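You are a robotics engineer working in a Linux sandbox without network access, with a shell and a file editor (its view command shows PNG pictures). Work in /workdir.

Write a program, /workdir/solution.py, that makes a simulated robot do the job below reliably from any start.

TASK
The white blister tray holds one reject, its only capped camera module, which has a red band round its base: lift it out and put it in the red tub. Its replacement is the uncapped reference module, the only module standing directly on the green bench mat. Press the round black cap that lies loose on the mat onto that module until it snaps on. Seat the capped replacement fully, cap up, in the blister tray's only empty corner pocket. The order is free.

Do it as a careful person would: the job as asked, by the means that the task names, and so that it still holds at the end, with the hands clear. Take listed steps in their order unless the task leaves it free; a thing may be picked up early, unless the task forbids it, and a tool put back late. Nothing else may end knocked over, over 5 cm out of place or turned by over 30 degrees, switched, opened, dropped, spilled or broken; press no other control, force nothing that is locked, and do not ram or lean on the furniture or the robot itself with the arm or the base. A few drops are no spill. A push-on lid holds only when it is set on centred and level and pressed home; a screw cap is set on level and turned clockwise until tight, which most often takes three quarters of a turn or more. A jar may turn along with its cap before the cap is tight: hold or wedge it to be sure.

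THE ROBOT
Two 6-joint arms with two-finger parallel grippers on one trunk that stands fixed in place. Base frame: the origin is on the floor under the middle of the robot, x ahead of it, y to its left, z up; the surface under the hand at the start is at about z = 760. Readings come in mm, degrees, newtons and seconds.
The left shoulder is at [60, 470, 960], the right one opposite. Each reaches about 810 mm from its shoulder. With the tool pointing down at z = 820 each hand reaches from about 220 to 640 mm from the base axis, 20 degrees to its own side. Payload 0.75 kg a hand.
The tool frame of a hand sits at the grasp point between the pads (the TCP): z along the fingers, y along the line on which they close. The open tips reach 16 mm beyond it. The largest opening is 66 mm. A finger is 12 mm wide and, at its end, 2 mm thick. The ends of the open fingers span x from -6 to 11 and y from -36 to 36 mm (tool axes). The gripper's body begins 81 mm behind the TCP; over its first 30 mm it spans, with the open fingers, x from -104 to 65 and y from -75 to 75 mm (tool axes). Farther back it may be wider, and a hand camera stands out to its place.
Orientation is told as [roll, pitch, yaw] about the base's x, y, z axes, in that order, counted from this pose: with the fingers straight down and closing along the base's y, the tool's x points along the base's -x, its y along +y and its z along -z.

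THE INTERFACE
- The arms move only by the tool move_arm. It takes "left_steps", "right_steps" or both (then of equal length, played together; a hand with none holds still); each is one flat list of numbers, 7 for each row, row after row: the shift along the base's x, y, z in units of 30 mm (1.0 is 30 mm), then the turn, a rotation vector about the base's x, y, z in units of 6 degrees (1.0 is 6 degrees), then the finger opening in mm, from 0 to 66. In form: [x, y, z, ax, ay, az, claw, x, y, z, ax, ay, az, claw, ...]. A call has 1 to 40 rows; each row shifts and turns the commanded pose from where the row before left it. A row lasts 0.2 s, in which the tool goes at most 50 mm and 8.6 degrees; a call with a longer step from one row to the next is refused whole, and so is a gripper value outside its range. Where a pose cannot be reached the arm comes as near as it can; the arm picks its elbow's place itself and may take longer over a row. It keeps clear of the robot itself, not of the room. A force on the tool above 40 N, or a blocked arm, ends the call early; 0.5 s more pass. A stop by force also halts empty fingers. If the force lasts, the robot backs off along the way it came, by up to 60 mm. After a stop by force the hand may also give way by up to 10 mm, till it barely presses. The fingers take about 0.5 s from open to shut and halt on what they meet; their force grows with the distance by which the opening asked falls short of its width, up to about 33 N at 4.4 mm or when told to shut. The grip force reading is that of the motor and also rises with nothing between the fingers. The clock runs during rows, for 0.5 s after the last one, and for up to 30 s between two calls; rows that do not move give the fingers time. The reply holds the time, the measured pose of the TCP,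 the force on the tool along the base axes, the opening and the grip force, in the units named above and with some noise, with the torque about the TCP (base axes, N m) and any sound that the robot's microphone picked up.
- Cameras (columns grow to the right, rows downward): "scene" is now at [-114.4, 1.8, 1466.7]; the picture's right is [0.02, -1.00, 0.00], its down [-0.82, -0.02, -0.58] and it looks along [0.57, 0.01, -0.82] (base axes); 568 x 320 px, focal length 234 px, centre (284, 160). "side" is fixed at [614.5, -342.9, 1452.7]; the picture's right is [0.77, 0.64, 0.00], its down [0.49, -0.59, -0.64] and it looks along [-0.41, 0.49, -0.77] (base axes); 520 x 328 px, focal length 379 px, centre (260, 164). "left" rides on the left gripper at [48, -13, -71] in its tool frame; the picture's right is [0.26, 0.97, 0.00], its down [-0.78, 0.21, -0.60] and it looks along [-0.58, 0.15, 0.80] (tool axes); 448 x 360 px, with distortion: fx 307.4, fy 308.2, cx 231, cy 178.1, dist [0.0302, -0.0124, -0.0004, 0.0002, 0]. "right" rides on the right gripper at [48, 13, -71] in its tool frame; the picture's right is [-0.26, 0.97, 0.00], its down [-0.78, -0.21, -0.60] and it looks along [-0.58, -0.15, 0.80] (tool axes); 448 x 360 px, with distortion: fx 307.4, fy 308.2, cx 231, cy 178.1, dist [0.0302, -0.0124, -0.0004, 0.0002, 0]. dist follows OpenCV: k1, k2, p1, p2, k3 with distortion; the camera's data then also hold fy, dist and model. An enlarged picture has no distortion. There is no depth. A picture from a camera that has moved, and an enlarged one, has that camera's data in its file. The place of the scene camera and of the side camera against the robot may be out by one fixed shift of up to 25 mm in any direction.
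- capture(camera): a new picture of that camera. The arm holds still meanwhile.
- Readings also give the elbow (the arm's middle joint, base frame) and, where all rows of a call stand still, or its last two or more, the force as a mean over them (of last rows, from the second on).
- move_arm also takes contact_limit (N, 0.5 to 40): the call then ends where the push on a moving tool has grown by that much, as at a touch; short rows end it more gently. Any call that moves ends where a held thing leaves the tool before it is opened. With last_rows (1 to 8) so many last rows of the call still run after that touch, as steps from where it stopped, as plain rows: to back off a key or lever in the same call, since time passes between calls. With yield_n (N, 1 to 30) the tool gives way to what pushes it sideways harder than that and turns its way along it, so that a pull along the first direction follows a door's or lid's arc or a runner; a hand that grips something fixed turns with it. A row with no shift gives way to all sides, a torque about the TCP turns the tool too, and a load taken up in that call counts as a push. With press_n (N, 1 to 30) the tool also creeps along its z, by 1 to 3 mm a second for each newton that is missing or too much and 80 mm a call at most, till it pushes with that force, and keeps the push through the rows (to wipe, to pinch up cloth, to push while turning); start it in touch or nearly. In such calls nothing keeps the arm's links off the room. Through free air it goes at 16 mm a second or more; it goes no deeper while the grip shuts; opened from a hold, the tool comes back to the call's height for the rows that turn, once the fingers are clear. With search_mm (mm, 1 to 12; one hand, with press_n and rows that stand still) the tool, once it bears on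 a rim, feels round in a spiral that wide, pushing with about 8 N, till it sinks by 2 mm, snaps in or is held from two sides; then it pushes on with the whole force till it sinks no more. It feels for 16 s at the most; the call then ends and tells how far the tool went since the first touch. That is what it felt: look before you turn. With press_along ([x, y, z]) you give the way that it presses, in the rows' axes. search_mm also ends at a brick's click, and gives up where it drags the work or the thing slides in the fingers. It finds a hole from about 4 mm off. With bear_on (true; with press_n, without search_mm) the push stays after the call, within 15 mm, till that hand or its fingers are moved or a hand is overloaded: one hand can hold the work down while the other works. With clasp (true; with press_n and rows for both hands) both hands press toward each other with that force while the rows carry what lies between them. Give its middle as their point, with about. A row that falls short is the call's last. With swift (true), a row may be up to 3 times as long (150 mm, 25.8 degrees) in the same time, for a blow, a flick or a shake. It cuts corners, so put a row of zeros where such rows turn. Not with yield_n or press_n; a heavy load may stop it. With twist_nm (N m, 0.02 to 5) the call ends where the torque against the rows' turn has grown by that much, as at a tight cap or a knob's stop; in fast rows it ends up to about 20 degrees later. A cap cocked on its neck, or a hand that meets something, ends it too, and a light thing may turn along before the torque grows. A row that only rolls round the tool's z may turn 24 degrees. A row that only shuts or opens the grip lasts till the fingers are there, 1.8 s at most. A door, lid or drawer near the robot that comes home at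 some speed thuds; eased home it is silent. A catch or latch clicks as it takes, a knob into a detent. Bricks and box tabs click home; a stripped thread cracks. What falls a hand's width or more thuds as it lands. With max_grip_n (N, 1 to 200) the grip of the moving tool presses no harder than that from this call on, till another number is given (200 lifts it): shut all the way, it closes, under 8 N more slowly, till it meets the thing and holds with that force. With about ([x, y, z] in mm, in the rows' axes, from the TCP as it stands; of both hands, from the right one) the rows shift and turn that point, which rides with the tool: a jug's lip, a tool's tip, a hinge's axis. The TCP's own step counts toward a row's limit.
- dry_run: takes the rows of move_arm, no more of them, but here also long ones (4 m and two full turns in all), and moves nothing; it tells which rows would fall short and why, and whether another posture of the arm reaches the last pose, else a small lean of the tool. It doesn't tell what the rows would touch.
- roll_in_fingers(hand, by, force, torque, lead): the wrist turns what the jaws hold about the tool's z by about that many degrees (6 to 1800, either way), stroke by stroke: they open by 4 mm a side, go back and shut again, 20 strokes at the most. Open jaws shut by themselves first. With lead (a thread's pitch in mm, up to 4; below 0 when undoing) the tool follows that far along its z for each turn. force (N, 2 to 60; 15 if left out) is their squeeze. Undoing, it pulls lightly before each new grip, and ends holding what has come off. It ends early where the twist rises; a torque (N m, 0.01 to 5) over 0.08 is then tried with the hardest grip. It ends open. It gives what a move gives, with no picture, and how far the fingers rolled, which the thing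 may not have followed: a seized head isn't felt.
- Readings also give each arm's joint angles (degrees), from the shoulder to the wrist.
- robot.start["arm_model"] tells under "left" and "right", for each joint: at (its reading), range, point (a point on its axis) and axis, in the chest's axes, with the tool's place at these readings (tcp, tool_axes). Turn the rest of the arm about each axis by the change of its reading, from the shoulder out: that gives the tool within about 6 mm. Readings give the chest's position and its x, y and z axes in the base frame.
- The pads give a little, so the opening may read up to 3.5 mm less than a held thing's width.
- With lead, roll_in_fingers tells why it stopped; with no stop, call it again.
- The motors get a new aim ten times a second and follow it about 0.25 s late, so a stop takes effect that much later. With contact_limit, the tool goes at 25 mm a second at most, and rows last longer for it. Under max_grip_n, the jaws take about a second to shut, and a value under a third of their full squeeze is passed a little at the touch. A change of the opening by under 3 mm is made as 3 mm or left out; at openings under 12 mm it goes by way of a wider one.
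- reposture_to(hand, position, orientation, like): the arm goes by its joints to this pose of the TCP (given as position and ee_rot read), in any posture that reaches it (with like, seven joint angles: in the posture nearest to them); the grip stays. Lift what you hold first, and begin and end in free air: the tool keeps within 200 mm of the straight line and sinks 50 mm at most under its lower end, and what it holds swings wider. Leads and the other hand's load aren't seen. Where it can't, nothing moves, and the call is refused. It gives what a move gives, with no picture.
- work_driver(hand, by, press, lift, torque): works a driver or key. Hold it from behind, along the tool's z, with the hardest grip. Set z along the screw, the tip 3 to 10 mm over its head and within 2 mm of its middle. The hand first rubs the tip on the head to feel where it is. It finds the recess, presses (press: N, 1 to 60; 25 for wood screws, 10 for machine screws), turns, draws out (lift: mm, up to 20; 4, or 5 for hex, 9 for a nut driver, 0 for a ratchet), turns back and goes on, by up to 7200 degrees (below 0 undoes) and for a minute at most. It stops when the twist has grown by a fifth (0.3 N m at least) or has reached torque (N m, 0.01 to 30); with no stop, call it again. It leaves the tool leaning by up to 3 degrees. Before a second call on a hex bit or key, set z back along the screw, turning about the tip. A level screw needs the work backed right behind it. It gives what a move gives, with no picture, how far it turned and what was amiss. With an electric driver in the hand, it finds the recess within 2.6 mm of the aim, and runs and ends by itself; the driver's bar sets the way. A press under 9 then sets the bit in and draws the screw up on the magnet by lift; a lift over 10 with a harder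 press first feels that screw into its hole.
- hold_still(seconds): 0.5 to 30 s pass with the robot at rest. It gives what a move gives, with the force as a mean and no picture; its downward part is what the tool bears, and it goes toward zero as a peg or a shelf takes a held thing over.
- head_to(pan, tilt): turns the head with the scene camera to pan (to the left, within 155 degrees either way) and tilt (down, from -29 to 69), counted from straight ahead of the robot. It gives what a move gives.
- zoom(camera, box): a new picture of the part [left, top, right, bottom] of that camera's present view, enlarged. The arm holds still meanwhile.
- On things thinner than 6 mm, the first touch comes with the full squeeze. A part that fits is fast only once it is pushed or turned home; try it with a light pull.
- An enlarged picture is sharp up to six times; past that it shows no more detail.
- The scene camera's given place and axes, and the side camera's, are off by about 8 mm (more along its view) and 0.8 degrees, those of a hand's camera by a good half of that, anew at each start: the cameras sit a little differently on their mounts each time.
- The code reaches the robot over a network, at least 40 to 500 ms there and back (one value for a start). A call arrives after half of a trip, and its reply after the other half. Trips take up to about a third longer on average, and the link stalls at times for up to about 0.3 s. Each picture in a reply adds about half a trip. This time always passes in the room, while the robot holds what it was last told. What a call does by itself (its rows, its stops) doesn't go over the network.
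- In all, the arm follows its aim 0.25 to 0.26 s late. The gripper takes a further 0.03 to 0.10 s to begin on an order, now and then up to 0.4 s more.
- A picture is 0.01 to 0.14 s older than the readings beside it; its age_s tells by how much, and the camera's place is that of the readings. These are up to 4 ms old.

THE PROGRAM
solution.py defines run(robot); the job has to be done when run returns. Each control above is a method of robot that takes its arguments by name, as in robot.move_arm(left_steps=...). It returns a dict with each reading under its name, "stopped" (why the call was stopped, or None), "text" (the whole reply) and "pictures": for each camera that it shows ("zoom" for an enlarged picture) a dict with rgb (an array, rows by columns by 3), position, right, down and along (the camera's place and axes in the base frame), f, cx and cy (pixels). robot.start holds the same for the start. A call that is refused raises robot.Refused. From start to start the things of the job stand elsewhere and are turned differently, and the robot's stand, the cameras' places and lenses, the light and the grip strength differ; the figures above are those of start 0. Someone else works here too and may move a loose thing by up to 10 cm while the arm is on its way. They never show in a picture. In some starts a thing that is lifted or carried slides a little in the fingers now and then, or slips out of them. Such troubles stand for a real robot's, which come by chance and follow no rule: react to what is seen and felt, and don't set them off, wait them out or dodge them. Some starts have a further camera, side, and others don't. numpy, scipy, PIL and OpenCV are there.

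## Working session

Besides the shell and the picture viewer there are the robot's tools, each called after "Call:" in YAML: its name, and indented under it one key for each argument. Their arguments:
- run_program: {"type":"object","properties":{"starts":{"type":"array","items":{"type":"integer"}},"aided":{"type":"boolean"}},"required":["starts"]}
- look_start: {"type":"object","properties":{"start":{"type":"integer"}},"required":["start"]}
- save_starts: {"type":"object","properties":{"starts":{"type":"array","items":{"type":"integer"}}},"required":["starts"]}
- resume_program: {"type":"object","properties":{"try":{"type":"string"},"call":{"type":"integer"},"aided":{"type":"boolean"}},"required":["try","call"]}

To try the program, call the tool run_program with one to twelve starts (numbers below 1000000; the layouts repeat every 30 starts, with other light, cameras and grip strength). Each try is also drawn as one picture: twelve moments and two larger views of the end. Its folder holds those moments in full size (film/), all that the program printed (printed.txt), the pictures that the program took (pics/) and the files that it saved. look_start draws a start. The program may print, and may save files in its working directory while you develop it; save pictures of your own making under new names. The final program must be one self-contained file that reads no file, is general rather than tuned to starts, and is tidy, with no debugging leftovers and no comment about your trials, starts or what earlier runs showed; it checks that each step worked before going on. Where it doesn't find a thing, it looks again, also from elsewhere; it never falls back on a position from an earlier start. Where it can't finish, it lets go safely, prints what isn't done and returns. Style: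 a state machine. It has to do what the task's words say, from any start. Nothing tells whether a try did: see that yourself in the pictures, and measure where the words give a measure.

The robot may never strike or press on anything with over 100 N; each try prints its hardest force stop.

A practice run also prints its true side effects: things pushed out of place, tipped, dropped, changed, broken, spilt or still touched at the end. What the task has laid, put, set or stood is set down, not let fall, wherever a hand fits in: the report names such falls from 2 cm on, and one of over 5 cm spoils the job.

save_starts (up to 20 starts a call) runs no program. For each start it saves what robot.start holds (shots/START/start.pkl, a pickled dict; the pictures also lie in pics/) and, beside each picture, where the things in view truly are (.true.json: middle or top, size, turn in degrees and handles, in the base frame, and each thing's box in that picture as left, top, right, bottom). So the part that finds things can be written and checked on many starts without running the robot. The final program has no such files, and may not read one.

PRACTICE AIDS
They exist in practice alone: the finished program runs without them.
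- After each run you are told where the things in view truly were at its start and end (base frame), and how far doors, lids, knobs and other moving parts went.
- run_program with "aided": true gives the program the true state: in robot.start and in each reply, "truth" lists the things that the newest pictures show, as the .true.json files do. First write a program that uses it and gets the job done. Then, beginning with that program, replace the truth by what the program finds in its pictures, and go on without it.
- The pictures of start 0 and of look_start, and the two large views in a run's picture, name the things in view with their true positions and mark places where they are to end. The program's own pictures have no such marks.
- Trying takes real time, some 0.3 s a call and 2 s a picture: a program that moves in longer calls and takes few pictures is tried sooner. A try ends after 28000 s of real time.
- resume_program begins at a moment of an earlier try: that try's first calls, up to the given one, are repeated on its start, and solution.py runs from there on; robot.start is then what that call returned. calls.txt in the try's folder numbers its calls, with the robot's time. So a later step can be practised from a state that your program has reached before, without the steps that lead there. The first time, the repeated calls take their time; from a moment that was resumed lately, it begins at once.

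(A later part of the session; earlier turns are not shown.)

```bash
cd /workdir && ls . src tools tmp runs && wc -l src/*.py && cat src/10_core.py src/20_arm.py
```

```text
.:
pics
runs
shots
solution.py
src
start0
tmp
tools

runs:
002_start0
003_start0
004_start0
004_start3
005_start0
005_start2
005_start3
006_start0
007_start0
008_start0
009_start0
010_start0
010_start3
011_start1
011_start6
012_start6
013_start1
013_start6
014_start1
014_start6
014_start8
015_start0
015_start11
015_start13
015_start14
015_start18
015_start19
015_start2
015_start35
015_start38
015_start4
015_start47
015_start9

src:
10_core.py
20_arm.py
30_fit.py
40_models.py
50_find.py

tmp:
a.png
an.py
an2.py
arm_old.py
b.png
c.png
capP.pkl
collect.py
expA.py
expB.py
expC.py
expD.py
expE.py
expF.py
expG.py
expH.py
expI.py
expJ.py
g1.py
g2.py
g3.py
g4.py
g5.py
h1.py
h2.py
h3.py
h4.py
h5.py
h6.py
h7.py
h8.py
h9.py
i1.py
i2.py
i3.py
i4.py
i5.py
i6.py
j1.py
j2.py
lay.py
lib.py
modP.pkl
tray.pkl

tools:
base.py
build.py
dev.py
dsheet.py
kin.py
mont.py
sheet.py
  148 src/10_core.py
  155 src/20_arm.py
  157 src/30_fit.py
   94 src/40_models.py
   51 src/50_find.py
  605 total
import copy
import itertools
import math

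import cv2
import numpy as np
from scipy import ndimage
from scipy.spatial.transform import Rotation

# ---------------------------------------------------------------------------
# Geometry (mm, degrees, base frame)
# ---------------------------------------------------------------------------

UP = np.array([0.0, 0.0, 1.0])
BENCH_Z = 760.0
TOOL_DOWN = np.diag([-1.0, 1.0, -1.0])


def unit(v):
    return v / np.linalg.norm(v, axis=-1, keepdims=True)


def turn(rotvec):
    """Rotation matrix of a rotation vector in radians."""
    return cv2.Rodrigues(np.asarray(rotvec, float))[0]


def turn_between(first, second):
    """Rotation vector, in radians, that takes one orientation to another."""
    return Rotation.from_matrix(second @ first.T).as_rotvec()


def swing(a, b):
    """The least rotation that takes the direction a to the direction b."""
    axis = np.cross(a, b)
    size = np.linalg.norm(axis)
    return np.eye(3) if size < 1e-9 else turn(axis / size * math.atan2(size, a @ b))


def angle_between(a, b):
    return math.degrees(math.atan2(np.linalg.norm(np.cross(a, b)), a @ b))


def tool_pose(yaw, tilt):
    """Tool axes with a level closing line and the fingers leaning toward yaw."""
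    return Rotation.from_euler("ZY", [yaw, -tilt], degrees=True).as_matrix() @ TOOL_DOWN


def at_height(point, z):
    return np.array([point[0], point[1], z], float)


def flat_distance(a, b):
    return math.hypot(a[0] - b[0], a[1] - b[1])


class Pose:
    """Place and axes of a thing; its third axis points up."""

    def __init__(self, origin, axes=None):
        self.origin = np.array(origin, float)
        self.axes = np.eye(3) if axes is None else axes

    @property
    def up(self):
        return self.axes[:, 2]

    def to_world(self, points):
        return np.asarray(points, float) @ self.axes.T + self.origin

    def to_local(self, points):
        return (np.asarray(points, float) - self.origin) @ self.axes

    def carry(self, local):
        """The pose in the world of one that is given in this frame."""
        return Pose(self.to_world(local.origin), self.axes @ local.axes)

    def relative(self, pose):
        return Pose(self.to_local(pose.origin), self.axes.T @ pose.axes)

    def moved(self, shift):
        return Pose(self.origin + shift, self.axes)


class View:
    """A picture with its camera, free of lens distortion."""

    def __init__(self, picture):
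        self.position = np.array(picture["position"], float)
        u, _, v = np.linalg.svd(np.array([picture[k] for k in ("right", "down", "along")], float))
        self.axes = u @ v
        self.f, self.cx, self.cy = picture["f"], picture["cx"], picture["cy"]
        rgb = np.ascontiguousarray(picture["rgb"], np.uint8)
        self.height, self.width = rgb.shape[:2]
        if picture.get("dist") is not None:
            lens = np.array([[self.f, 0, self.cx], [0, picture.get("fy", self.f), self.cy], [0, 0, 1]])
            ideal = np.array([[self.f, 0, self.cx], [0, self.f, self.cy], [0, 0, 1]])
            grid = cv2.initUndistortRectifyMap(lens, np.array(picture["dist"], float), None, ideal,
                                               (self.width, self.height), cv2.CV_32FC1)
            rgb = cv2.remap(rgb, *grid, cv2.INTER_CUBIC, borderMode=cv2.BORDER_REPLICATE)
        self.rgb = rgb
        self.slopes = {}

    @property
    def pose(self):
        return Pose(self.position, self.axes.T)

    def placed(self, pose):
        """The same camera somewhere else, to work out where things will show."""
        camera = copy.copy(self)
        camera.position, camera.axes = pose.origin, pose.axes.T
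        return camera

    def blurred_slopes(self, sigma):
        """Slopes of brightness and greenness to the right and downward, scaled to the blur."""
        if sigma not in self.slopes:
            image = shades(self, sigma)
            self.slopes[sigma] = np.dstack([cv2.Sobel(image, -1, *way) for way in ((1, 0), (0, 1))]) * (sigma / 8)
        return self.slopes[sigma]

    def depth(self, points):
        return (np.asarray(points, float) - self.position) @ self.axes[2]

    def project(self, points):
        local = (np.asarray(points, float) - self.position) @ self.axes.T
        return local[..., :2] / np.maximum(local[..., 2:], 1.0) * self.f + (self.cx, self.cy)

    def rays(self, pixels):
        xy = (np.asarray(pixels, float) - (self.cx, self.cy)) / self.f
        return np.concatenate([xy, np.ones_like(xy[..., :1])], -1) @ self.axes

    def on_plane(self, pixels, z):
        rays = self.rays(pixels)
        return self.position + rays * ((z - self.position[2]) / rays[..., 2:])

    def inside(self, pixels, margin=0):
        u, v = pixels[..., 0], pixels[..., 1]
        return (u >= margin) & (u <= self.width - 1 - margin) & (v >= margin) & (v <= self.height - 1 - margin)

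    def box_round(self, point, radius):
        """Zoom box that holds a ball round the point."""
        u, v = self.project(point)
        half_h = min(max(radius * self.f / max(self.depth(point), 1.0), self.height / 12), self.height / 2)
        half_w = half_h * self.width / self.height
        u, v = np.clip(u, half_w, self.width - half_w), np.clip(v, half_h, self.height - half_h)
        return [max(0, int(u - half_w)), max(0, int(v - half_h)),
                min(self.width, int(u + half_w)), min(self.height, int(v + half_h))]


# ---------------------------------------------------------------------------
# Arms
# ---------------------------------------------------------------------------

JOINTS = [0, 1, 3, 4, 5, 6]                                  # the six that move
DEAD_BAND = np.array([0.17, 1.05, 0.36, 0.06, 0.06, 0.06])  # degrees by which friction makes a joint trail
STIFFNESS = np.array([2.4, 2.4, 2.4, 0.8, 0.8, 0.4])        # N m for each degree


class Kinematics:
    def __init__(self, model, chest):
        self.home = np.array(model["at"])[JOINTS]
        self.points = np.array(model["point"])[JOINTS] + chest
        self.axes = unit(np.array(model["axis"])[JOINTS])
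        self.tcp = np.array(model["tcp"]) + chest
        u, _, v = np.linalg.svd(np.array(model["tool_axes"]).T)
        self.tool = u @ v
        self.shoulder = self.points[1]

    def forward(self, q):
        """Pose of the tool and its Jacobian at the joint angles q."""
        rot, shift, axes, points = np.eye(3), np.zeros(3), [], []
        for axis, point, angle in zip(self.axes, self.points, np.radians(q - self.home)):
            axes.append(rot @ axis)
            points.append(rot @ point + shift)
            step = turn(axis * angle)
            shift = shift + rot @ (point - step @ point)
            rot = rot @ step
        tcp, axes = rot @ self.tcp + shift, np.array(axes)
        return Pose(tcp, rot @ self.tool), np.vstack([np.cross(axes, tcp - np.array(points)).T, axes.T])

    def inverse(self, goal, seed):
        """Joint angles near the seed for a pose, or None if it is out of reach."""
        q = np.array(seed, float)
        weight = np.array([1, 1, 1, 200, 200, 200.0])
        for _ in range(40):
            pose, jacobian = self.forward(q)
            miss = np.r_[goal.origin - pose.origin, turn_between(pose.axes, goal.axes)] * weight
            if np.abs(miss).max() < 0.005:
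                return q
            jacobian = jacobian * weight[:, None]
            step = np.degrees(np.linalg.solve(jacobian.T @ jacobian + 4 * np.eye(6), jacobian.T @ miss))
            q += step * min(1.0, 20 / np.abs(step).max())
        return None


class Setback(Exception):
    """A step went wrong; the job is looked over again."""


class Arm:
    """One arm, moved so that its joints' friction is made up for."""

    def __init__(self, robot, side):
        self.robot, self.side = robot, side
        self.kin = Kinematics(robot.start["arm_model"][side], np.array(robot.start["chest position"]))
        self.opening = 66.0
        self.read(robot.start)
        self.command = self.q.copy()
        self.lens = View(robot.start["pictures"][side])
        self.mount = self.lens.pose.relative(self.tool)     # the tool as it is read, from the camera
        self.fingers = self.mount                           # the tool as it is seen

    def read(self, reply):
        self.reply = reply
        turned = Rotation.from_euler("xyz", reply[self.side + "_ee_rot"], degrees=True).as_matrix()
        self.tool = Pose(reply[self.side + "_position"], turned @ TOOL_DOWN)
        self.width = reply[self.side + "_width"]
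        self.force = np.array(reply.get(self.side + "_mean force", reply[self.side + "_force"]), float)
        angles = np.array(reply[self.side + "_joint angles"])[JOINTS]
        solved = self.kin.inverse(self.tool, angles)
        self.q = angles if solved is None else solved

    def solve(self, pose, seed):
        q = self.kin.inverse(pose, seed)
        if q is None:
            raise Setback(f"the {self.side} arm cannot reach {np.round(pose.origin)}")
        return q

    def play(self, commands, **options):
        """Sends joint commands as rows of move_arm."""
        pose, rows = self.kin.forward(self.command)[0], []
        for q in commands:
            following = self.kin.forward(q)[0]
            shift, spin = following.origin - pose.origin, np.degrees(turn_between(pose.axes, following.axes))
            parts = int(max(np.linalg.norm(shift) / 48, np.linalg.norm(spin) / 8.2)) + 1
            rows += [[*(shift / parts / 30), *(spin / parts / 6), self.opening]] * parts
            pose = following
        self.command = commands[-1]
        for first in range(0, len(rows), 40):
            steps = [float(x) for row in rows[first:first + 40] for x in row]
            self.read(self.robot.move_arm(**{self.side + "_steps": steps}, **options))
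            if self.reply["stopped"]:
                self.command = self.q.copy()
                raise Setback(f"the {self.side} arm was stopped: {self.reply['stopped']}")

    def travel(self, poses, pace):
        """Leads the joints along straight lines through the poses, at so many mm a row."""
        pose, q, commands = self.tool, self.q, []
        anchor, lead = q, np.clip(self.command - q, -DEAD_BAND, DEAD_BAND)
        for goal in poses:
            shift, spin = goal.origin - pose.origin, turn_between(pose.axes, goal.axes)
            count = int(max(np.linalg.norm(shift) / pace, np.degrees(np.linalg.norm(spin)) / 4.5)) + 1
            shares = np.arange(1, count + 1) / count
            if count > 2:
                shares = np.r_[0.4 / count, shares[:-1], 1 - 0.3 / count, 1.0]
            for share in shares:
                q = self.solve(Pose(pose.origin + shift * share, turn(spin * share) @ pose.axes), q)
                moving = np.abs(q - anchor) > 0.08
                lead, anchor = np.where(moving, np.sign(q - anchor) * DEAD_BAND, lead), np.where(moving, q, anchor)
                commands.append(q + lead)
            pose = goal
        self.play(commands + commands[-1:])
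        self.command = self.q + lead

    def go(self, *poses, within=4.0, pace=22.0):
        """Moves through the poses, and corrects until the last is reached within so many mm."""
        goal = poses[-1]
        self.travel(poses, pace)
        for _ in range(4):
            miss = np.linalg.norm(goal.origin - self.tool.origin)
            skew = math.degrees(np.linalg.norm(turn_between(self.tool.axes, goal.axes)))
            if miss < within and skew < 0.3 + within / 3:
                break
            if miss > 40:
                raise Setback(f"the {self.side} arm fell short of {np.round(goal.origin)}")
            self.travel([goal], pace)

    def advance(self, point, pace=5.0):
        """Goes on to a point without turning. It is exact while every joint keeps its way."""
        pose, lead = self.kin.forward(self.command)[0], self.command - self.q
        shift = point - self.tool.origin
        count = max(1, int(np.linalg.norm(shift) / pace))
        commands = [self.solve(pose.moved(shift * (k + 1) / count), self.command) for k in range(count)]
        self.play(commands + commands[-1:])

    def lean(self, rest, force):
        """The command that makes the tool push with a force, from a command that pushes with none."""
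        jacobian = self.kin.forward(self.q)[1]
        return rest + (jacobian[:3].T @ force) / 1000 / STIFFNESS

    def set_opening(self, opening, **options):
        self.opening = float(opening)
        self.play([self.command] * 3, **options)

    def camera_at(self, tool):
        return self.lens.placed(tool.carry(self.mount.relative(Pose((0, 0, 0)))))

    def look(self, point=None, radius=None):
        """A picture from the hand's camera, enlarged round a point if one is given."""
        if point is None:
            return View(self.robot.capture(camera=self.side)["pictures"][self.side])
        box = self.camera_at(self.tool).box_round(point, radius)
        return View(self.robot.zoom(camera=self.side, box=box)["pictures"]["zoom"])
```

```bash
cd /workdir && cat src/30_fit.py src/40_models.py
```

```text
# ---------------------------------------------------------------------------
# Fitting edge models to pictures
# ---------------------------------------------------------------------------

BRIGHTER, DARKER, GREENER, ANY = (1.0, 0.0), (-1.0, 0.0), (0.0, 1.0), (0.0, 0.0)


class Edges:
    """Edge points of a model, each with the change that the picture shows along `across`."""

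    def __init__(self, points, along, across, change=ANY):
        self.points = np.asarray(points, float).reshape(-1, 3)
        self.along = np.broadcast_to(along, self.points.shape).astype(float)
        self.across = np.broadcast_to(across, self.points.shape).astype(float)
        self.change = np.broadcast_to(change, (len(self.points), 2)).astype(float)

    def __getitem__(self, keep):
        return Edges(self.points[keep], self.along[keep], self.across[keep], self.change[keep])

    @staticmethod
    def join(parts):
        return Edges(*(np.concatenate([getattr(p, k) for p in parts]) for k in ("points", "along", "across", "change")))

    @staticmethod
    def line(start, end, across, change, spacing):
        start, end = np.array(start, float), np.array(end, float)
        count = max(2, int(np.linalg.norm(end - start) / spacing) + 1)
        return Edges(np.linspace(start, end, count), unit(end - start), across, change)

    @staticmethod
    def ring(radius, z, change, count=72):
        angles = (np.arange(count) + 0.5) * 2 * math.pi / count
        out = np.c_[np.cos(angles), np.sin(angles), np.zeros(count)]
        return Edges(out * radius + UP * z, np.cross(UP, out), out, change)

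    def arc(self, eye, least=-1.0, most=1.0):
        """The points that face the eye by so much: 1 is right toward it, -1 right away."""
        facing = (unit((eye - self.points) * (1, 1, 0)) * self.across).sum(1)
        return self[(facing >= least) & (facing <= most)]

    def seen_from(self, eye, solids):
        """Drops the points that lie behind solids, given as upright cylinders (radius, low, high)."""
        seen = np.ones(len(self.points), bool)
        slope = (eye - self.points) / np.maximum(eye[2] - self.points[:, 2:], 1e-3)
        for radius, low, high in solids:
            rise = np.linspace(low, high, 12) - self.points[:, 2:]
            x, y = (self.points[:, k:k + 1] + slope[:, k:k + 1] * rise for k in (0, 1))
            seen &= ~((rise > 0.2) & (np.hypot(x, y) < radius)).any(1)
        return self[seen]


def sample(image, pixels):
    flat = pixels.reshape(-1, 2).astype(np.float32)
    grid = np.pad(flat, ((0, -len(flat) % 1024), (0, 0))).reshape(-1, 1024, 2)
    values = cv2.remap(image, grid, None, cv2.INTER_LINEAR, borderMode=cv2.BORDER_REPLICATE)
    return values.reshape(-1, *image.shape[2:])[:len(flat)].reshape(*pixels.shape[:-1], *image.shape[2:])


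def smooth(image, sigma):
    return cv2.GaussianBlur(image.astype(np.float32), (0, 0), sigma)


def shades(view, sigma=0.7):
    """Brightness and greenness of a picture."""
    rgb = view.rgb.astype(np.float32)
    return np.dstack([smooth(rgb.mean(2), sigma), smooth(2 * (rgb[..., 1] - rgb[..., 0]), max(sigma, 1.1))])


def trace(view, pose, edges):
    """The edge points within the picture, their pixels and the picture's directions across them."""
    points = pose.to_world(edges.points)
    pixels = view.project(points)
    along = unit(view.project(points + 0.05 * edges.along @ pose.axes.T) - pixels + 1e-12)
    normals = np.c_[along[:, 1], -along[:, 0]]
    across = view.project(points + 0.05 * edges.across @ pose.axes.T) - pixels
    normals *= np.where((normals * across).sum(1) < 0, -1, 1)[:, None]
    keep = view.inside(pixels, 3) & (view.depth(points) > 20)
    return edges[keep], pixels[keep], normals[keep]


def response(slope, change):
    """How well slopes (points, places, shades) show the change expected at each point."""
    signed = (slope * change[:, None]).sum(-1)
    return np.where(change.any(1)[:, None], signed, 0.7 * np.linalg.norm(slope, axis=-1))


def search_edges(view, edges, pose, shifts, sigma, full):
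    """Scores, from 0 to 1, for the pose moved by each of the shifts. An edge counts in full
    from the slope `full` on, in a picture blurred by sigma."""
    image = view.blurred_slopes(sigma)
    edges, _, normals = trace(view, pose, edges)
    if len(normals) < 12:
        return np.zeros(len(shifts))
    points, scores = pose.to_world(edges.points), []
    for part in np.array_split(shifts, len(shifts) * len(points) // 300000 + 1):
        pixels = view.project(points[:, None] + part[None])
        slopes = sample(image, pixels)
        across = slopes[..., :2] * normals[:, None, :1] + slopes[..., 2:] * normals[:, None, 1:]
        along = slopes[..., :2] * normals[:, None, 1:] - slopes[..., 2:] * normals[:, None, :1]
        value = response(across, edges.change) - 0.5 * np.abs(response(along, edges.change))
        scores.append((value / (np.abs(value) + full) * view.inside(pixels)).mean(0))
    return np.concatenate(scores)


def shifts_in_view(view, point, across, along, step, depth_step):
    """A grid of shifts across and along the line of sight to a point."""
    sight = unit(point - view.position)
    first = unit(np.cross(sight, view.axes[1]))
    a, b = (np.arange(-int(r / s), int(r / s) + 1) * s for r, s in ((across, step), (along, depth_step)))
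    return np.stack(np.meshgrid(a, a, b), -1).reshape(-1, 3) @ np.array([first, np.cross(sight, first), sight])


def fit_edges(view, model, pose, reaches, shift_sd, turn_sd, floor=2.5, prior=None):
    """Refines a pose so that model(pose), a set of Edges, lies on the picture's edges.

    Each pass searches `reach` mm to either side. The pose is held near the prior by the standard
    deviations in mm and, about its own axes, in degrees. Returns the pose and the share of edge
    points that found their edge."""
    image, prior, share = shades(view), prior or pose, 0.0
    stiffness = 1 / np.r_[np.broadcast_to(shift_sd, 3), np.radians(np.broadcast_to(turn_sd, 3))]
    for reach in reaches:
        edges, pixels, normals = trace(view, pose, model(pose))
        if len(pixels) < 12:
            return pose, 0.0
        scale = view.f / view.depth(pose.to_world(edges.points))
        span = np.clip(reach * scale, 1.5, 40)
        offsets = np.arange(-int(2 * span.max()) - 1, int(2 * span.max()) + 2) / 2
        spots = pixels[:, None] + normals[:, None] * offsets[None, :, None]
        aside, ahead = np.c_[-normals[:, 1], normals[:, 0]][:, None], 0.75 * normals[:, None]
        slope = response(sum(sample(image, spots + k * aside + ahead) - sample(image, spots + k * aside - ahead)
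                             for k in (-1.2, 0, 1.2)) / 4.5, edges.change)
        peak = np.zeros_like(slope, bool)
        peak[:, 1:-1] = (slope[:, 1:-1] >= slope[:, :-2]) & (slope[:, 1:-1] > slope[:, 2:]) & (slope[:, 1:-1] > floor)
        near = np.abs(offsets) / span[:, None]
        merit = np.where(peak & (near <= 1), np.sqrt(np.maximum(slope, 0)) * np.exp(-near ** 2), 0)
        best, found = np.clip(merit.argmax(1), 1, len(offsets) - 2), merit.max(1) > 0
        low, mid, high = (slope[np.arange(len(best)), best + k] for k in (-1, 0, 1))
        bend = np.minimum(low - 2 * mid + high, -1e-6)
        targets = pixels + normals * (offsets[best] + np.clip(0.25 * (low - high) / bend, -0.25, 0.25))[:, None]
        trust = found * np.clip(mid / (3 * floor), 0, 1)
        for _ in range(4):
            points = pose.to_world(edges.points)
            now = view.project(points)
            miss = ((targets - now) * normals).sum(1)
            outward = (normals * (now - (view.cx, view.cy))).sum(1)[:, None]
            pull = (normals @ view.axes[:2] * view.f - outward * view.axes[2]) / view.depth(points)[:, None]
            frame = np.kron(np.eye(2), pose.axes)
            jacobian = np.c_[pull, np.cross(points - pose.origin, pull)] @ frame
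            weight = trust / (1 + (miss / np.maximum(0.4 * span, 0.6)) ** 2) ** 2
            drift = np.r_[prior.origin - pose.origin, turn_between(pose.axes, prior.axes)] @ frame
            step = np.linalg.solve(jacobian.T @ (jacobian * weight[:, None]) + np.diag(stiffness ** 2),
                                   jacobian.T @ (weight * miss) + stiffness ** 2 * drift)
            pose = Pose(pose.origin + pose.axes @ step[:3], pose.axes @ turn(step[3:]))
        share = float(np.mean(found & (np.abs(miss) < np.maximum(1.0, 0.15 * scale))))
    return pose, share


# ---------------------------------------------------------------------------
# Shapes of the fingers, the cap, the module and the tray
# ---------------------------------------------------------------------------

TIP = np.array([2.85, 0.0, 16.0])     # the middle between the fingertips, in tool axes
CAP_RADIUS, CAP_HEIGHT = 11.875, 11.25
MODULE_RADIUS, MODULE_HEIGHT = 12.6, 20.0
CAP_SEAT = 12.0               # height of a seated cap's lower rim above the module's foot
PITCH, ROWS, COLUMNS, TRAY_BORDER, POCKET_RIM = 33.75, 8, 6, 21.9, 14.83
TRAY_HEIGHT = 11.0

MODULE_SOLIDS = [(11.6, 7.6, 10.3), (10.0, 10.3, 19.6)]


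def finger_edges(opening):
    """Outline of both fingertips, in tool axes, as the hand's camera sees it."""
    parts = []
    for side in (-1, 1):
        near, far = (TIP + (x, side * opening / 2, 0) for x in (5.08, -5.08))
        outer = near + (0, side * 1.37, 0)
        out_way, in_way = np.array([0.189, side * 0.443, -1]), np.array([-0.351, side * 0.096, -1])
        parts += [Edges.line(near - (0.8, 0, 0), far + (0.8, 0, 0), UP, ANY, 0.4),
                  Edges.line(outer + out_way, outer + 24 * out_way, (0, side, 0), ANY, 0.8),
                  Edges.line(far + in_way, far + 28 * in_way, (-1, 0, 0), ANY, 1.0)]
    return Edges.join(parts)


def cap_edges(eye):
    ring = Edges.ring
    return Edges.join([
        ring(7.16, CAP_HEIGHT, BRIGHTER).arc(eye, most=0), ring(6.14, 11.15, DARKER).arc(eye, 0.3),
        ring(9.84, 11.05, DARKER).arc(eye, 0.3), ring(9.84, 11.05, ANY).arc(eye, most=0.3),
        ring(10.67, 7.93, BRIGHTER).arc(eye, 0.1),
        ring(CAP_RADIUS, 7.43, DARKER).arc(eye, 0.3), ring(CAP_RADIUS, 7.43, ANY).arc(eye, -0.2, 0.3)])


def module_edges(eye):
    """The light band round the reference module's base, with its bright upper rim."""
    ring = Edges.ring
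    return Edges.join([ring(12.6, 0.34, DARKER).arc(eye, 0.2), ring(12.33, 7.64, BRIGHTER, 96),
                       ring(12.65, 7.64, DARKER, 96).arc(eye, most=0.25)]).seen_from(eye, MODULE_SOLIDS)


def seen_by(view, shape):
    """The model that fit_edges takes, for a shape whose edges depend on the eye's place."""
    return lambda pose: shape(pose.to_local(view.position))


def pocket_centre(row, column):
    return np.array([(row - (ROWS - 1) / 2) * PITCH, (column - (COLUMNS - 1) / 2) * PITCH, 0.0])


def tray_edges():
    """The tray's outline and the rims of its pockets, from the middle of its top."""
    x, y, _ = pocket_centre(ROWS - 1, COLUMNS - 1) + TRAY_BORDER
    outline, rims = [], []
    for side in (-1, 1):
        outline += [Edges.line((side * x, 5 - y, 0), (side * x, y - 5, 0), (side, 0, 0), DARKER, 2),
                    Edges.line((5 - x, side * y, 0), (x - 5, side * y, 0), (0, side, 0), DARKER, 2)]
        for row, column in np.ndindex(ROWS, COLUMNS):
            for out, along in np.eye(3)[[[0, 1], [1, 0]]]:
                middle = pocket_centre(row, column) + side * POCKET_RIM * out
                rims.append(Edges.line(middle - 6 * along, middle + 6 * along, side * out, BRIGHTER, 2.9))
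    return Edges.join(outline), Edges.join(outline + rims)


TRAY_OUTLINE, TRAY_EDGES = tray_edges()


def fit_round_thing(view, shape, guess, across, along, tilt_sd=1.2, tilts=(0,)):
    """Pose and share of found edges of a cap or module within `across` and `along` mm of a guess.
    The search starts from each pair of the tilts, in degrees."""
    model, scale = seen_by(view, shape), view.f / view.depth(guess.origin)
    shifts = shifts_in_view(view, guess.origin, across, along, 0.45, 2.5)
    middle, starts = UP * 9, []
    for tilt in itertools.product(tilts, tilts, [0]):
        axes = guess.axes @ turn(np.radians(tilt))
        pose = Pose(guess.to_world(middle) - axes @ middle, axes)
        scores = search_edges(view, model(pose)[::2], pose, shifts, max(0.8, round(0.2 * scale, 1)), 4.0)
        starts.append((scores.max(), pose.moved(shifts[scores.argmax()])))
    start = max(starts, key=lambda found: found[0])[1]
    return fit_edges(view, model, start, (0.6, 0.6, 0.5, 0.4, 0.3, 0.3), 10.0, tilt_sd)


def fit_fingers(view, tool, opening):
    """Where the fingers truly are as the camera sees them, and the share of their outline found."""
    edges = finger_edges(opening)
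    shifts = shifts_in_view(view, tool.to_world(TIP), 14, 22, 0.8, 2.0)
    scores = search_edges(view, edges[::2], tool, shifts, 1.2, 3.0)
    fits = [fit_edges(view, lambda pose: edges, tool.moved(shifts[k]), (1.2, 0.8, 0.5, 0.5), 10.0, 0.15)
            for k in np.argsort(-scores)[:3]]
    return max(fits, key=lambda fit: fit[1])
```

```bash
cd /workdir && cat src/50_find.py tmp/lib.py tmp/expI.py tmp/expJ.py tools/dev.py tools/dsheet.py tools/sheet.py tools/build.py
```

```text
# ---------------------------------------------------------------------------
# Finding things
# ---------------------------------------------------------------------------

class Ground:
    """A picture laid flat on a level plane and sorted into mat, red and grey."""

    def __init__(self, view, z, middle, reach, step=1.5, hidden=None):
        rgb = smooth(view.rgb, 1.0)
        green = (rgb[..., 1] - rgb[..., 0]) / (rgb.sum(2) + 20)
        level = np.median(green[green > 0.04]) if (green > 0.04).mean() > 0.02 else 0.1
        ticks = np.arange(-reach, reach + step, step)
        self.step = step
        self.points = np.stack(np.meshgrid(middle[0] + ticks, middle[1] + ticks, [z], indexing="ij"), -1)[:, :, 0]
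        pixels = view.project(self.points)
        self.seen = view.inside(pixels) & (view.depth(self.points) > 20)
        if hidden is not None:
            self.seen &= sample(hidden, pixels) == 0
        self.green, self.bright = sample(green, pixels), sample(rgb.mean(2), pixels)
        self.mat = self.seen & (self.green > 0.55 * level)
        self.red = self.seen & (self.green < -0.09)
        self.grey = self.seen & ~self.mat & ~self.red

    def share(self, mask, outer, inner=0.0):
        """The share of a ring round each point that the mask covers."""
        size = int(outer / self.step)
        radii = np.hypot(*np.mgrid[-size:size + 1, -size:size + 1]) * self.step
        ring = ((radii >= inner) & (radii <= outer)).astype(np.float32)
        return cv2.filter2D(mask.astype(np.float32), -1, ring / ring.sum(), borderType=cv2.BORDER_CONSTANT)

    def small_things(self):
        """Middles of grey things of a cap's size that have mat round them, the clearest first."""
        mat, red, seen = (self.share(mask, 29, 23) for mask in (self.mat, self.red, self.seen))
        clear = (mat + 0.8 * red) / np.maximum(seen, 0.5)
        filled = self.share(self.grey, 9)
        score = smooth(filled * clear, 3 / self.step)
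        peaks = (score == ndimage.maximum_filter(score, int(30 / self.step))) & (score > 0.5) & (mat > 0.25)
        return self.points[peaks][np.argsort(-score[peaks])]


def finger_mask(view, tool, opening):
    """The part of a hand camera's picture that the fingers may cover."""
    mask = np.zeros((view.height, view.width), np.uint8)
    for side in (-1, 1):
        corners = [TIP + (x * (6.5 + spread * rise), side * (opening / 2 + y + flare * rise), 1.5 - rise)
                   for rise in (0, 62) for x, spread in ((1, 0.19), (-1, 0.36)) for y, flare in ((-1.5, 0.09), (3, 0.45))]
        pixels = np.clip(view.project(tool.to_world(corners)), -5000, 5000)
        cv2.fillConvexPoly(mask, cv2.convexHull(pixels.astype(np.int32)), 255)
    return mask
import pickle
np.set_printoptions(precision=2,suppress=True,linewidth=200,sign=' ',floatmode='fixed')
def az(arm,P): return math.degrees(math.atan2(P[1]-arm.kin.shoulder[1],P[0]-arm.kin.shoulder[0]))
def frame(a):
    rad=np.array([math.cos(math.radians(a)),math.sin(math.radians(a)),0]);return np.array([rad,np.cross(UP,rad),UP])
class Spy:
    def __init__(s,robot): s.r=robot;s.start=robot.start;s.T={};s.log=[];s.tag='';s.note(robot.start);s.Refused=robot.Refused
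    def note(s,rep):
        tr=rep.get('truth') or []
        if isinstance(tr,dict): tr=tr['things']
        s.truth=tr
        for t in tr:
            n=t['name'];c=t.get('centre',t.get('top'))
            if n=='round cap' and (c[0]>590 or any(u['name'].startswith('red-') and flat_distance(u['centre'],c)<3 for u in tr)): continue
            if n!='camera module': s.T[n]=np.array(c);s.T[n+' tilt']=t.get('tilt')
    def __getattr__(s,name):
        def f(**k):
            rep=getattr(s.r,name)(**k);s.note(rep)
            for c,p in rep.get('pictures',{}).items(): s.log.append(dict(tag=s.tag,pic=p,truth=s.truth))
            return rep
        return f
    def save(s): pickle.dump((None,s.T,s.log),open('data.pkl','wb'))
def find(arm,shape,near,zc,up=np.eye(3)):
    v=arm.look();m=finger_mask(v,v.pose.carry(arm.fingers),arm.width)
    for p in sorted(Ground(v,BENCH_Z+zc,near,130,hidden=m).small_things(),key=lambda p:flat_distance(p,near)):
        z=arm.look(p,26);p2,sh=fit_round_thing(z,shape,Pose(p-UP*zc,up),7,26,3.0)
        print('  cand',p,p2.origin,p2.up,round(sh,2))
        if sh>.7: return p2
def refit(arm,shape,pose,across=3,along=6,sd=2.0,zc=6):
    z=arm.look(pose.origin+UP*zc,22);p,sh=fit_round_thing(z,shape,pose,across,along,sd)
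    return z,p,sh
def pick_cap(robot,L,tilt):
    P=robot.T['round cap'];a=az(L,P);R=tool_pose(a,tilt);F=frame(a);way=.45*F[0]+.2*F[1]-UP
    L.go(Pose(at_height(P-F[0]*45,870),R))
    robot.tag='fingers';v=L.look();f,sh=fit_fingers(v,v.pose.carry(L.mount),66);L.fingers=v.pose.relative(f);print('fingers',sh,L.mount.relative(L.fingers).origin)
    robot.tag='cap';cap=find(L,cap_edges,P,6)
    L.opening=42
    def goal(cap,R):
        tips=cap.origin+UP*(5.08*math.sin(math.radians(tilt))+.8)+F[0]*1.0
        return tips-R@(TIP+L.mount.relative(L.fingers).origin)
    L.go(Pose(goal(cap,R)-way*45,R));robot.tag='cap45';z,cap,sh=refit(L,cap_edges,cap);print(cap.origin,cap.up,sh)
    R=swing(UP,cap.up)@R
    L.go(Pose(goal(cap,R)-way*30,R),pace=8)
    for h in (20,12):
        L.advance(goal(cap,L.tool.axes)-way*h);robot.tag=f'cap{h}';z,cap,sh=refit(L,cap_edges,cap);print(h,cap.origin,cap.up,sh)
    g=goal(cap,L.tool.axes);L.advance(g);print('landed',F@(L.tool.origin-g),L.force)
    robot.tag='at';z,cap,sh=refit(L,cap_edges,cap);print(cap.origin,z.pose.carry(L.fingers).to_local(cap.origin),sh)
    flat=cap.axes
    for w,n in ((0,6),(29,200),(0,200)):
        L.set_opening(w,max_grip_n=n);robot.tag='grip';z=L.look(cap.origin+UP*6,22);cap,sh=fit_round_thing(z,cap_edges,Pose(cap.origin,flat),4,5,4,(-7,0,7));held=z.pose.relative(cap)
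        print('grip',L.width,L.reply['left_gripper_force'],L.fingers.relative(held).origin,F@(cap.up-flat[:,2]),round(sh,2),robot.T['round cap tilt'])
    L.go(L.tool.moved(UP*60))
    robot.tag='lifted';z,c2,sh=refit(L,cap_edges,L.camera_at(L.tool).pose.carry(held));held=z.pose.relative(c2);print(L.fingers.relative(held).origin,L.fingers.relative(held).up,sh,L.width)
    return held,flat,F

def setup(robot,tilt=20):
    L=Arm(robot,'left');Rr=Arm(robot,'right')
    L.go(Pose([270,380,980],tool_pose(-25,0)));Rr.go(Pose([270,-380,980],tool_pose(25,0)))
    robot.head_to(pan=0,tilt=52);robot.capture(camera='scene')
    held,up,F0=pick_cap(robot,L,tilt)
    for attempt in range(3):
        robot.capture(camera='scene')
        P=robot.T['reference module'];a=az(L,P);F=frame(a);spin=F.T@F0;R=spin@L.tool.axes;up=spin@up@spin.T;way=.45*F[0]+.2*F[1]-UP;F0=F
        L.go(Pose(at_height(P-F[0]*40,850),R))
        robot.tag='mod';mod=find(L,module_edges,P,9,up)
        if mod is None: continue
        g=L.tool.origin+mod.to_world((0,0,20))-L.camera_at(L.tool).pose.carry(held).origin
        R=swing(L.camera_at(L.tool).pose.carry(held).up,up[:,2])@L.tool.axes
        L.go(Pose(g-way*45,R));L.go(Pose(g-way*32,R),pace=7);robot.tag='mod35';z,mod,sh=refit(L,module_edges,Pose(mod.origin,up),sd=.5);print(mod.origin,mod.up,sh)
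        if sh>.6: break
    return L,held,mod,up,F,R
def both(L,held,mod,up,ac=3):
    cap=L.camera_at(L.tool).pose.carry(held)
    z=L.look((cap.origin+mod.origin)/2+UP*5,26)
    mod,sh=fit_round_thing(z,module_edges,Pose(mod.origin,up),ac,2*ac,.5);cap,s2=fit_round_thing(z,cap_edges,z.pose.carry(held),1.5,2.5,3,(-6,0,6))
    return z.pose.relative(cap),mod,cap,sh,s2
def run(robot):
    robot=Spy(robot)
    try: work(robot)
    finally: robot.save()
def work(robot):
    L,held,mod,up,F,R=setup(robot);way=.45*F[0]+.2*F[1]-UP
    def goal():
        cap=L.camera_at(L.tool).pose.carry(held);return L.tool.origin+mod.to_world((0,0,20))-cap.origin
    def show(tag):
        nonlocal held,mod
        robot.tag=tag;held,mod,cap,sh,s2=both(L,held,mod,up);rel=F@mod.axes.T@(cap.origin-mod.origin)
        print(tag.ljust(6),rel,F@(cap.up-mod.up),round(sh,2),round(s2,2),'mod',F@(mod.origin-m0),'tcp',F@(L.tool.origin-m0),(F@L.force).round(0),robot.T['reference module tilt'],robot.T['round cap tilt'],robot.T['round cap']-robot.T['reference module'],[l for l in L.reply['text'].split('\n') if 'sound' in l or 'click' in l or 'heard' in l])
        return rel
    m0=mod.origin
    for h in (20,13,7,2):
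        g=goal();L.advance(g-way*h if h>2 else g+mod.up*1.5-F[0]*.5);rel=show(f'mod{h}')
    L.advance(L.tool.origin-mod.up*(rel[2]-15)-F[0]*1.3-F[1]*1.2);rel=show('down')
    q0=L.q.copy();rest=L.command.copy()
    for f in (2,4,8,12,16,20,25,30):
        c=L.lean(rest+L.q-q0,-mod.up*f);c0=L.command.copy()
        L.play([c0+(c-c0)*k/3 for k in (1,2,3)]+[c]);rel=show(f'F{f}')
        if rel[2]<12.8 and f>=16: break
    c=L.q.copy();c0=L.command.copy();L.play([c0+(c-c0)*k/5 for k in (1,2,3,4,5)]+[c]);show('free')
    L.go(L.tool.moved(UP*25),within=10);mod=Pose(L.camera_at(L.tool).pose.carry(held).to_world((0,0,-12)),up);show('pulled')
def run(robot):
    robot=Spy(robot)
    try: work(robot)
    finally: robot.save()
def look_pose(arm,P,R,dist):
    cam=arm.camera_at(Pose((0,0,0),R));return Pose(P-cam.position-unit(cam.rays((cam.cx,80)))*dist,R)
def work(robot):
    L=Arm(robot,'left');Rr=Arm(robot,'right')
    L.go(Pose([250,380,980],tool_pose(-25,0)),within=30);Rr.go(Pose([250,-380,980],tool_pose(25,0)),within=30)
    robot.head_to(pan=0,tilt=50);robot.tag='scene';v=View(robot.capture(camera='scene')['pictures']['scene'])
    def z(tag,P,r): robot.tag=tag;robot.zoom(camera='scene',box=v.box_round(P,r))
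    z('all',[430,30,760],230)
    T=robot.T
    z('tray',T['fourth end pocket']+[118,-84,10],135)
    z('cap',T['round cap'],40);z('mod',T['reference module'],40)
    def tilt_for(arm,P): return float(np.interp(flat_distance(P,arm.kin.shoulder),[440,560,660,700],[12,20,30,35]))
    for arm,names in ((Rr,['red-banded reject module','fourth end pocket','reject tub']),(L,['fourth end pocket','reference module','reject tub'])):
        for n in names:
            P=at_height(T[n],770)
            if flat_distance(P,arm.kin.shoulder)>670: continue
            R=tool_pose(az(arm,P),tilt_for(arm,P));arm.opening=24 if n in('reject tub',) else 66
            arm.go(look_pose(arm,P,R,260),within=15);robot.tag=f'{arm.side} {n} {arm.opening}';arm.look()
            if n=='reference module': robot.tag+=' z';arm.look(P,60)
        arm.go(Pose([250,380*(1 if arm is L else -1),980],tool_pose(-25*(1 if arm is L else -1),0)),within=30)
import sys,pickle,json,glob,os
for f in sorted(glob.glob('/workdir/src/*.py')): exec(compile(open(f).read(),f,'exec'))
np.set_printoptions(precision=2,suppress=True,linewidth=200)
sys.path.insert(0,'/workdir/tools')
from sheet import sheet
def draw(view,pose,edges,sc=2,im=None,col=(255,255,0),gain=1):
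    if im is None: im=cv2.resize(np.clip(255*(view.rgb/255.)**(1/gain),0,255).astype(np.uint8),None,fx=sc,fy=sc,interpolation=cv2.INTER_CUBIC)
    if edges is None: return im
    for u,v in view.project(pose.to_world(edges.points)):
        if abs(u)<3000 and abs(v)<3000: cv2.circle(im,(int(round(((u+.5)*sc-.5)*8)),int(round(((v+.5)*sc-.5)*8))),6,col,-1,cv2.LINE_AA,3)
    return im
def label(im,t): cv2.putText(im,t,(3,14),0,.5,(0,255,255),1);return im
def filepic(fn):
    p=json.load(open(fn[:-4]+'.json'));p['rgb']=cv2.imread(fn)[...,::-1].copy();return p
def rectify(view,pose,x0,x1,y0,y1,res,z=0):
    X,Y=np.meshgrid(np.arange(x0,x1,res),np.arange(y0,y1,res),indexing='ij')
    return sample(view.rgb,view.project(pose.to_world(np.stack([X,Y,np.full_like(X,z)],-1))))
import sys,pickle,re;sys.path.insert(0,'/workdir/tools')
from sheet import *
ims=[]
for run in sys.argv[4:]:
    m,T,data=pickle.load(open(run+'/data.pkl','rb'))
    for i,d in enumerate(data):
        if re.search(sys.argv[3],d['tag']):
            im=d['pic']['rgb'].copy();cv2.putText(im,f"{i} {d['tag']}",(3,12),0,.45,(255,255,0),1);ims.append(im)
sheet(ims,int(sys.argv[2]),sys.argv[1])
import pickle,sys,numpy as np,cv2,json
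def load(i): return pickle.load(open(f'/workdir/shots/{i}/start.pkl','rb'))
def sheet(ims,n,fn):
    h=max(i.shape[0] for i in ims);w=max(i.shape[1] for i in ims)
    ims=[np.pad(i,((0,h-i.shape[0]),(0,w-i.shape[1]),(0,0))) for i in ims]
    while len(ims)%n: ims.append(np.zeros_like(ims[0]))
    cv2.imwrite(fn,np.vstack([np.hstack(ims[i:i+n]) for i in range(0,len(ims),n)])[...,::-1])
import sys,glob
parts=sorted(glob.glob('/workdir/src/*.py'))+sys.argv[1:]
open('/workdir/solution.py','w').write(''.join(open(f).read() if i==0 else '\n\n'+open(f).read().lstrip('\n') for i,f in enumerate(parts)))
```

```bash
cd /workdir && python3 tools/dsheet.py tmp/a.png 3 '^scene$' runs/015_start{0,4,11,13,14,18,19,35,38,47,2,9} && python3 tools/dsheet.py tmp/b.png 3 '^all$' runs/015_start{0,4,11,13,14,18,19,35,38,47,2,9} && python3 tools/dsheet.py tmp/c.png 3 '^tray$' runs/015_start{0,4,11,13,14,18,19,35,38,47,2,9}; cat tmp/lay.py; python3 tmp/lay.py
```

```text
import json,glob,numpy as np,math
L=np.array([60,470]);R=np.array([60,-470])
for i in range(20):
    T={}
    for f in glob.glob(f'shots/{i}/pics/*.true.json'):
        for t in json.load(open(f))['things']:
            n=t['name'];c=t.get('centre',t.get('top'))
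            if n=='round cap' and c[2]>770: continue
            T[n]=(np.array(c[:2]),t['yaw'])
    s=f'{i:2d} '
    for n,k in (('round cap','cap'),('reference module','mod'),('fourth end pocket','poc'),('red-banded reject module','rej'),('reject tub','tub')):
        if n in T:
            p=T[n][0];s+=f'{k} {p[0]:4.0f},{p[1]:4.0f} L{np.linalg.norm(p-L):3.0f} R{np.linalg.norm(p-R):3.0f} | '
        else: s+=f'{k} none                | '
    if 'reject tub' in T and 'reference module' in T:
        c,y=T['reject tub'];a=math.radians(y);d=T['reference module'][0]-c;u=np.array([d@[math.cos(a),math.sin(a)],d@[-math.sin(a),math.cos(a)]])
        s+=f'yaw {y:4.0f} wall {np.linalg.norm(np.maximum(np.abs(u)-[45,55],0)):.0f}'
    print(s)
 0 cap  470, 130 L533 R727 | mod  406,  35 L556 R612 | poc  432, -86 L669 R535 | rej  432,-153 L726 R489 | tub  326,  44 L502 R579 | yaw -179 wall 35
 1 cap  420, 180 L462 R743 | mod  443,  91 L539 R679 | poc  382, -36 L600 R540 | rej  382,-103 L657 R488 | tub  298, 120 L423 R636 | yaw   64 wall 88
 2 cap none                | mod  496,   7 L636 R646 | poc  482,-136 L738 R538 | rej  482,-203 L794 R499 | tub  369,  -6 L568 R557 | yaw   95 wall 73
 3 cap  470, 130 L533 R727 | mod  515,  64 L610 R702 | poc  432, -86 L669 R535 | rej  432,-153 L726 R489 | tub  366,  79 L497 R629 | yaw   25 wall 86
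 4 cap none                | mod  488,  40 L607 R666 | poc  382, -36 L600 R540 | rej  382,-103 L657 R488 | tub  354,  84 L485 R627 | yaw  145 wall 90
 5 cap  470, 130 L533 R727 | mod  463,  -7 L624 R614 | poc  432, -86 L669 R535 | rej  432,-153 L726 R489 | tub  335,  30 L519 R571 | yaw  -59 wall 64
 6 cap  470, 130 L533 R727 | mod  481, 178 L512 R773 | poc  432, -86 L669 R535 | rej  432,-153 L726 R489 | tub  362, 100 L478 R645 | yaw  -96 wall 71
 7 cap  470, 130 L533 R727 | mod  463, -21 L635 R603 | poc  432, -86 L669 R535 | rej  432,-153 L726 R489 | tub  345,  36 L519 R581 | yaw  151 wall 86
 8 cap  470, 230 L475 R811 | mod  520, 179 L544 R795 | poc  432,  14 L588 R610 | rej  432, -53 L642 R559 | tub  372, 141 L453 R686 | yaw   43 wall 91
 9 cap none                | mod  319,-100 L626 R452 | poc  382,-136 L686 R464 | rej  382,-203 L746 R418 | tub  316,  27 L512 R559 | yaw -125 wall 61
10 cap none                | mod  469, 133 L530 R729 | poc  382, -36 L600 R540 | rej  382,-103 L657 R488 | tub  335,  94 L466 R627 | yaw -175 wall 92
11 cap  420, 180 L462 R743 | mod  297, 163 L388 R676 | poc  382, -36 L600 R540 | rej  382,-103 L657 R488 | tub  368,  49 L522 R604 | yaw   84 wall 67
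12 cap  420,  80 L531 R657 | mod  498,  50 L607 R680 | poc  382,-136 L686 R464 | rej  382,-203 L746 R418 | tub  307,  25 L509 R553 | yaw  -52 wall 123
13 cap none                | mod  474, 231 L478 R814 | poc  382,  64 L518 R624 | rej  382,  -3 L572 R567 | tub  307, 215 L355 R728 | yaw -131 wall 98
14 cap  470,  80 L566 R686 | mod  399, 130 L480 R689 | poc  432,-136 L711 R500 | rej  432,-203 L769 R458 | tub  340,  25 L526 R569 | yaw   97 wall 55
15 cap  420,  80 L531 R657 | mod  466, -35 L648 R595 | poc  382,-136 L686 R464 | rej  382,-203 L746 R418 | tub  322,  69 L479 R599 | yaw  -77 wall 108
16 cap  470, 130 L533 R727 | mod  493,  40 L610 R669 | poc  432, -86 L669 R535 | rej  432,-153 L726 R489 | tub  328, -34 L571 R512 | yaw  -15 wall 112
17 cap  420,  80 L531 R657 | mod  432, -56 L644 R557 | poc  382,-136 L686 R464 | rej  382,-203 L746 R418 | tub  289,  -5 L527 R518 | yaw -111 wall 97
18 cap  520, 130 L572 R756 | mod  500, 189 L522 R792 | poc  482, -86 L698 R571 | rej  482,-153 L752 R528 | tub  381,  -7 L575 R563 | yaw  -80 wall 160
19 cap  420, 180 L462 R743 | mod  483, 211 L496 R802 | poc  382, -36 L600 R540 | rej  382,-103 L657 R488 | tub  427,  72 L541 R655 | yaw   34 wall 84
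```

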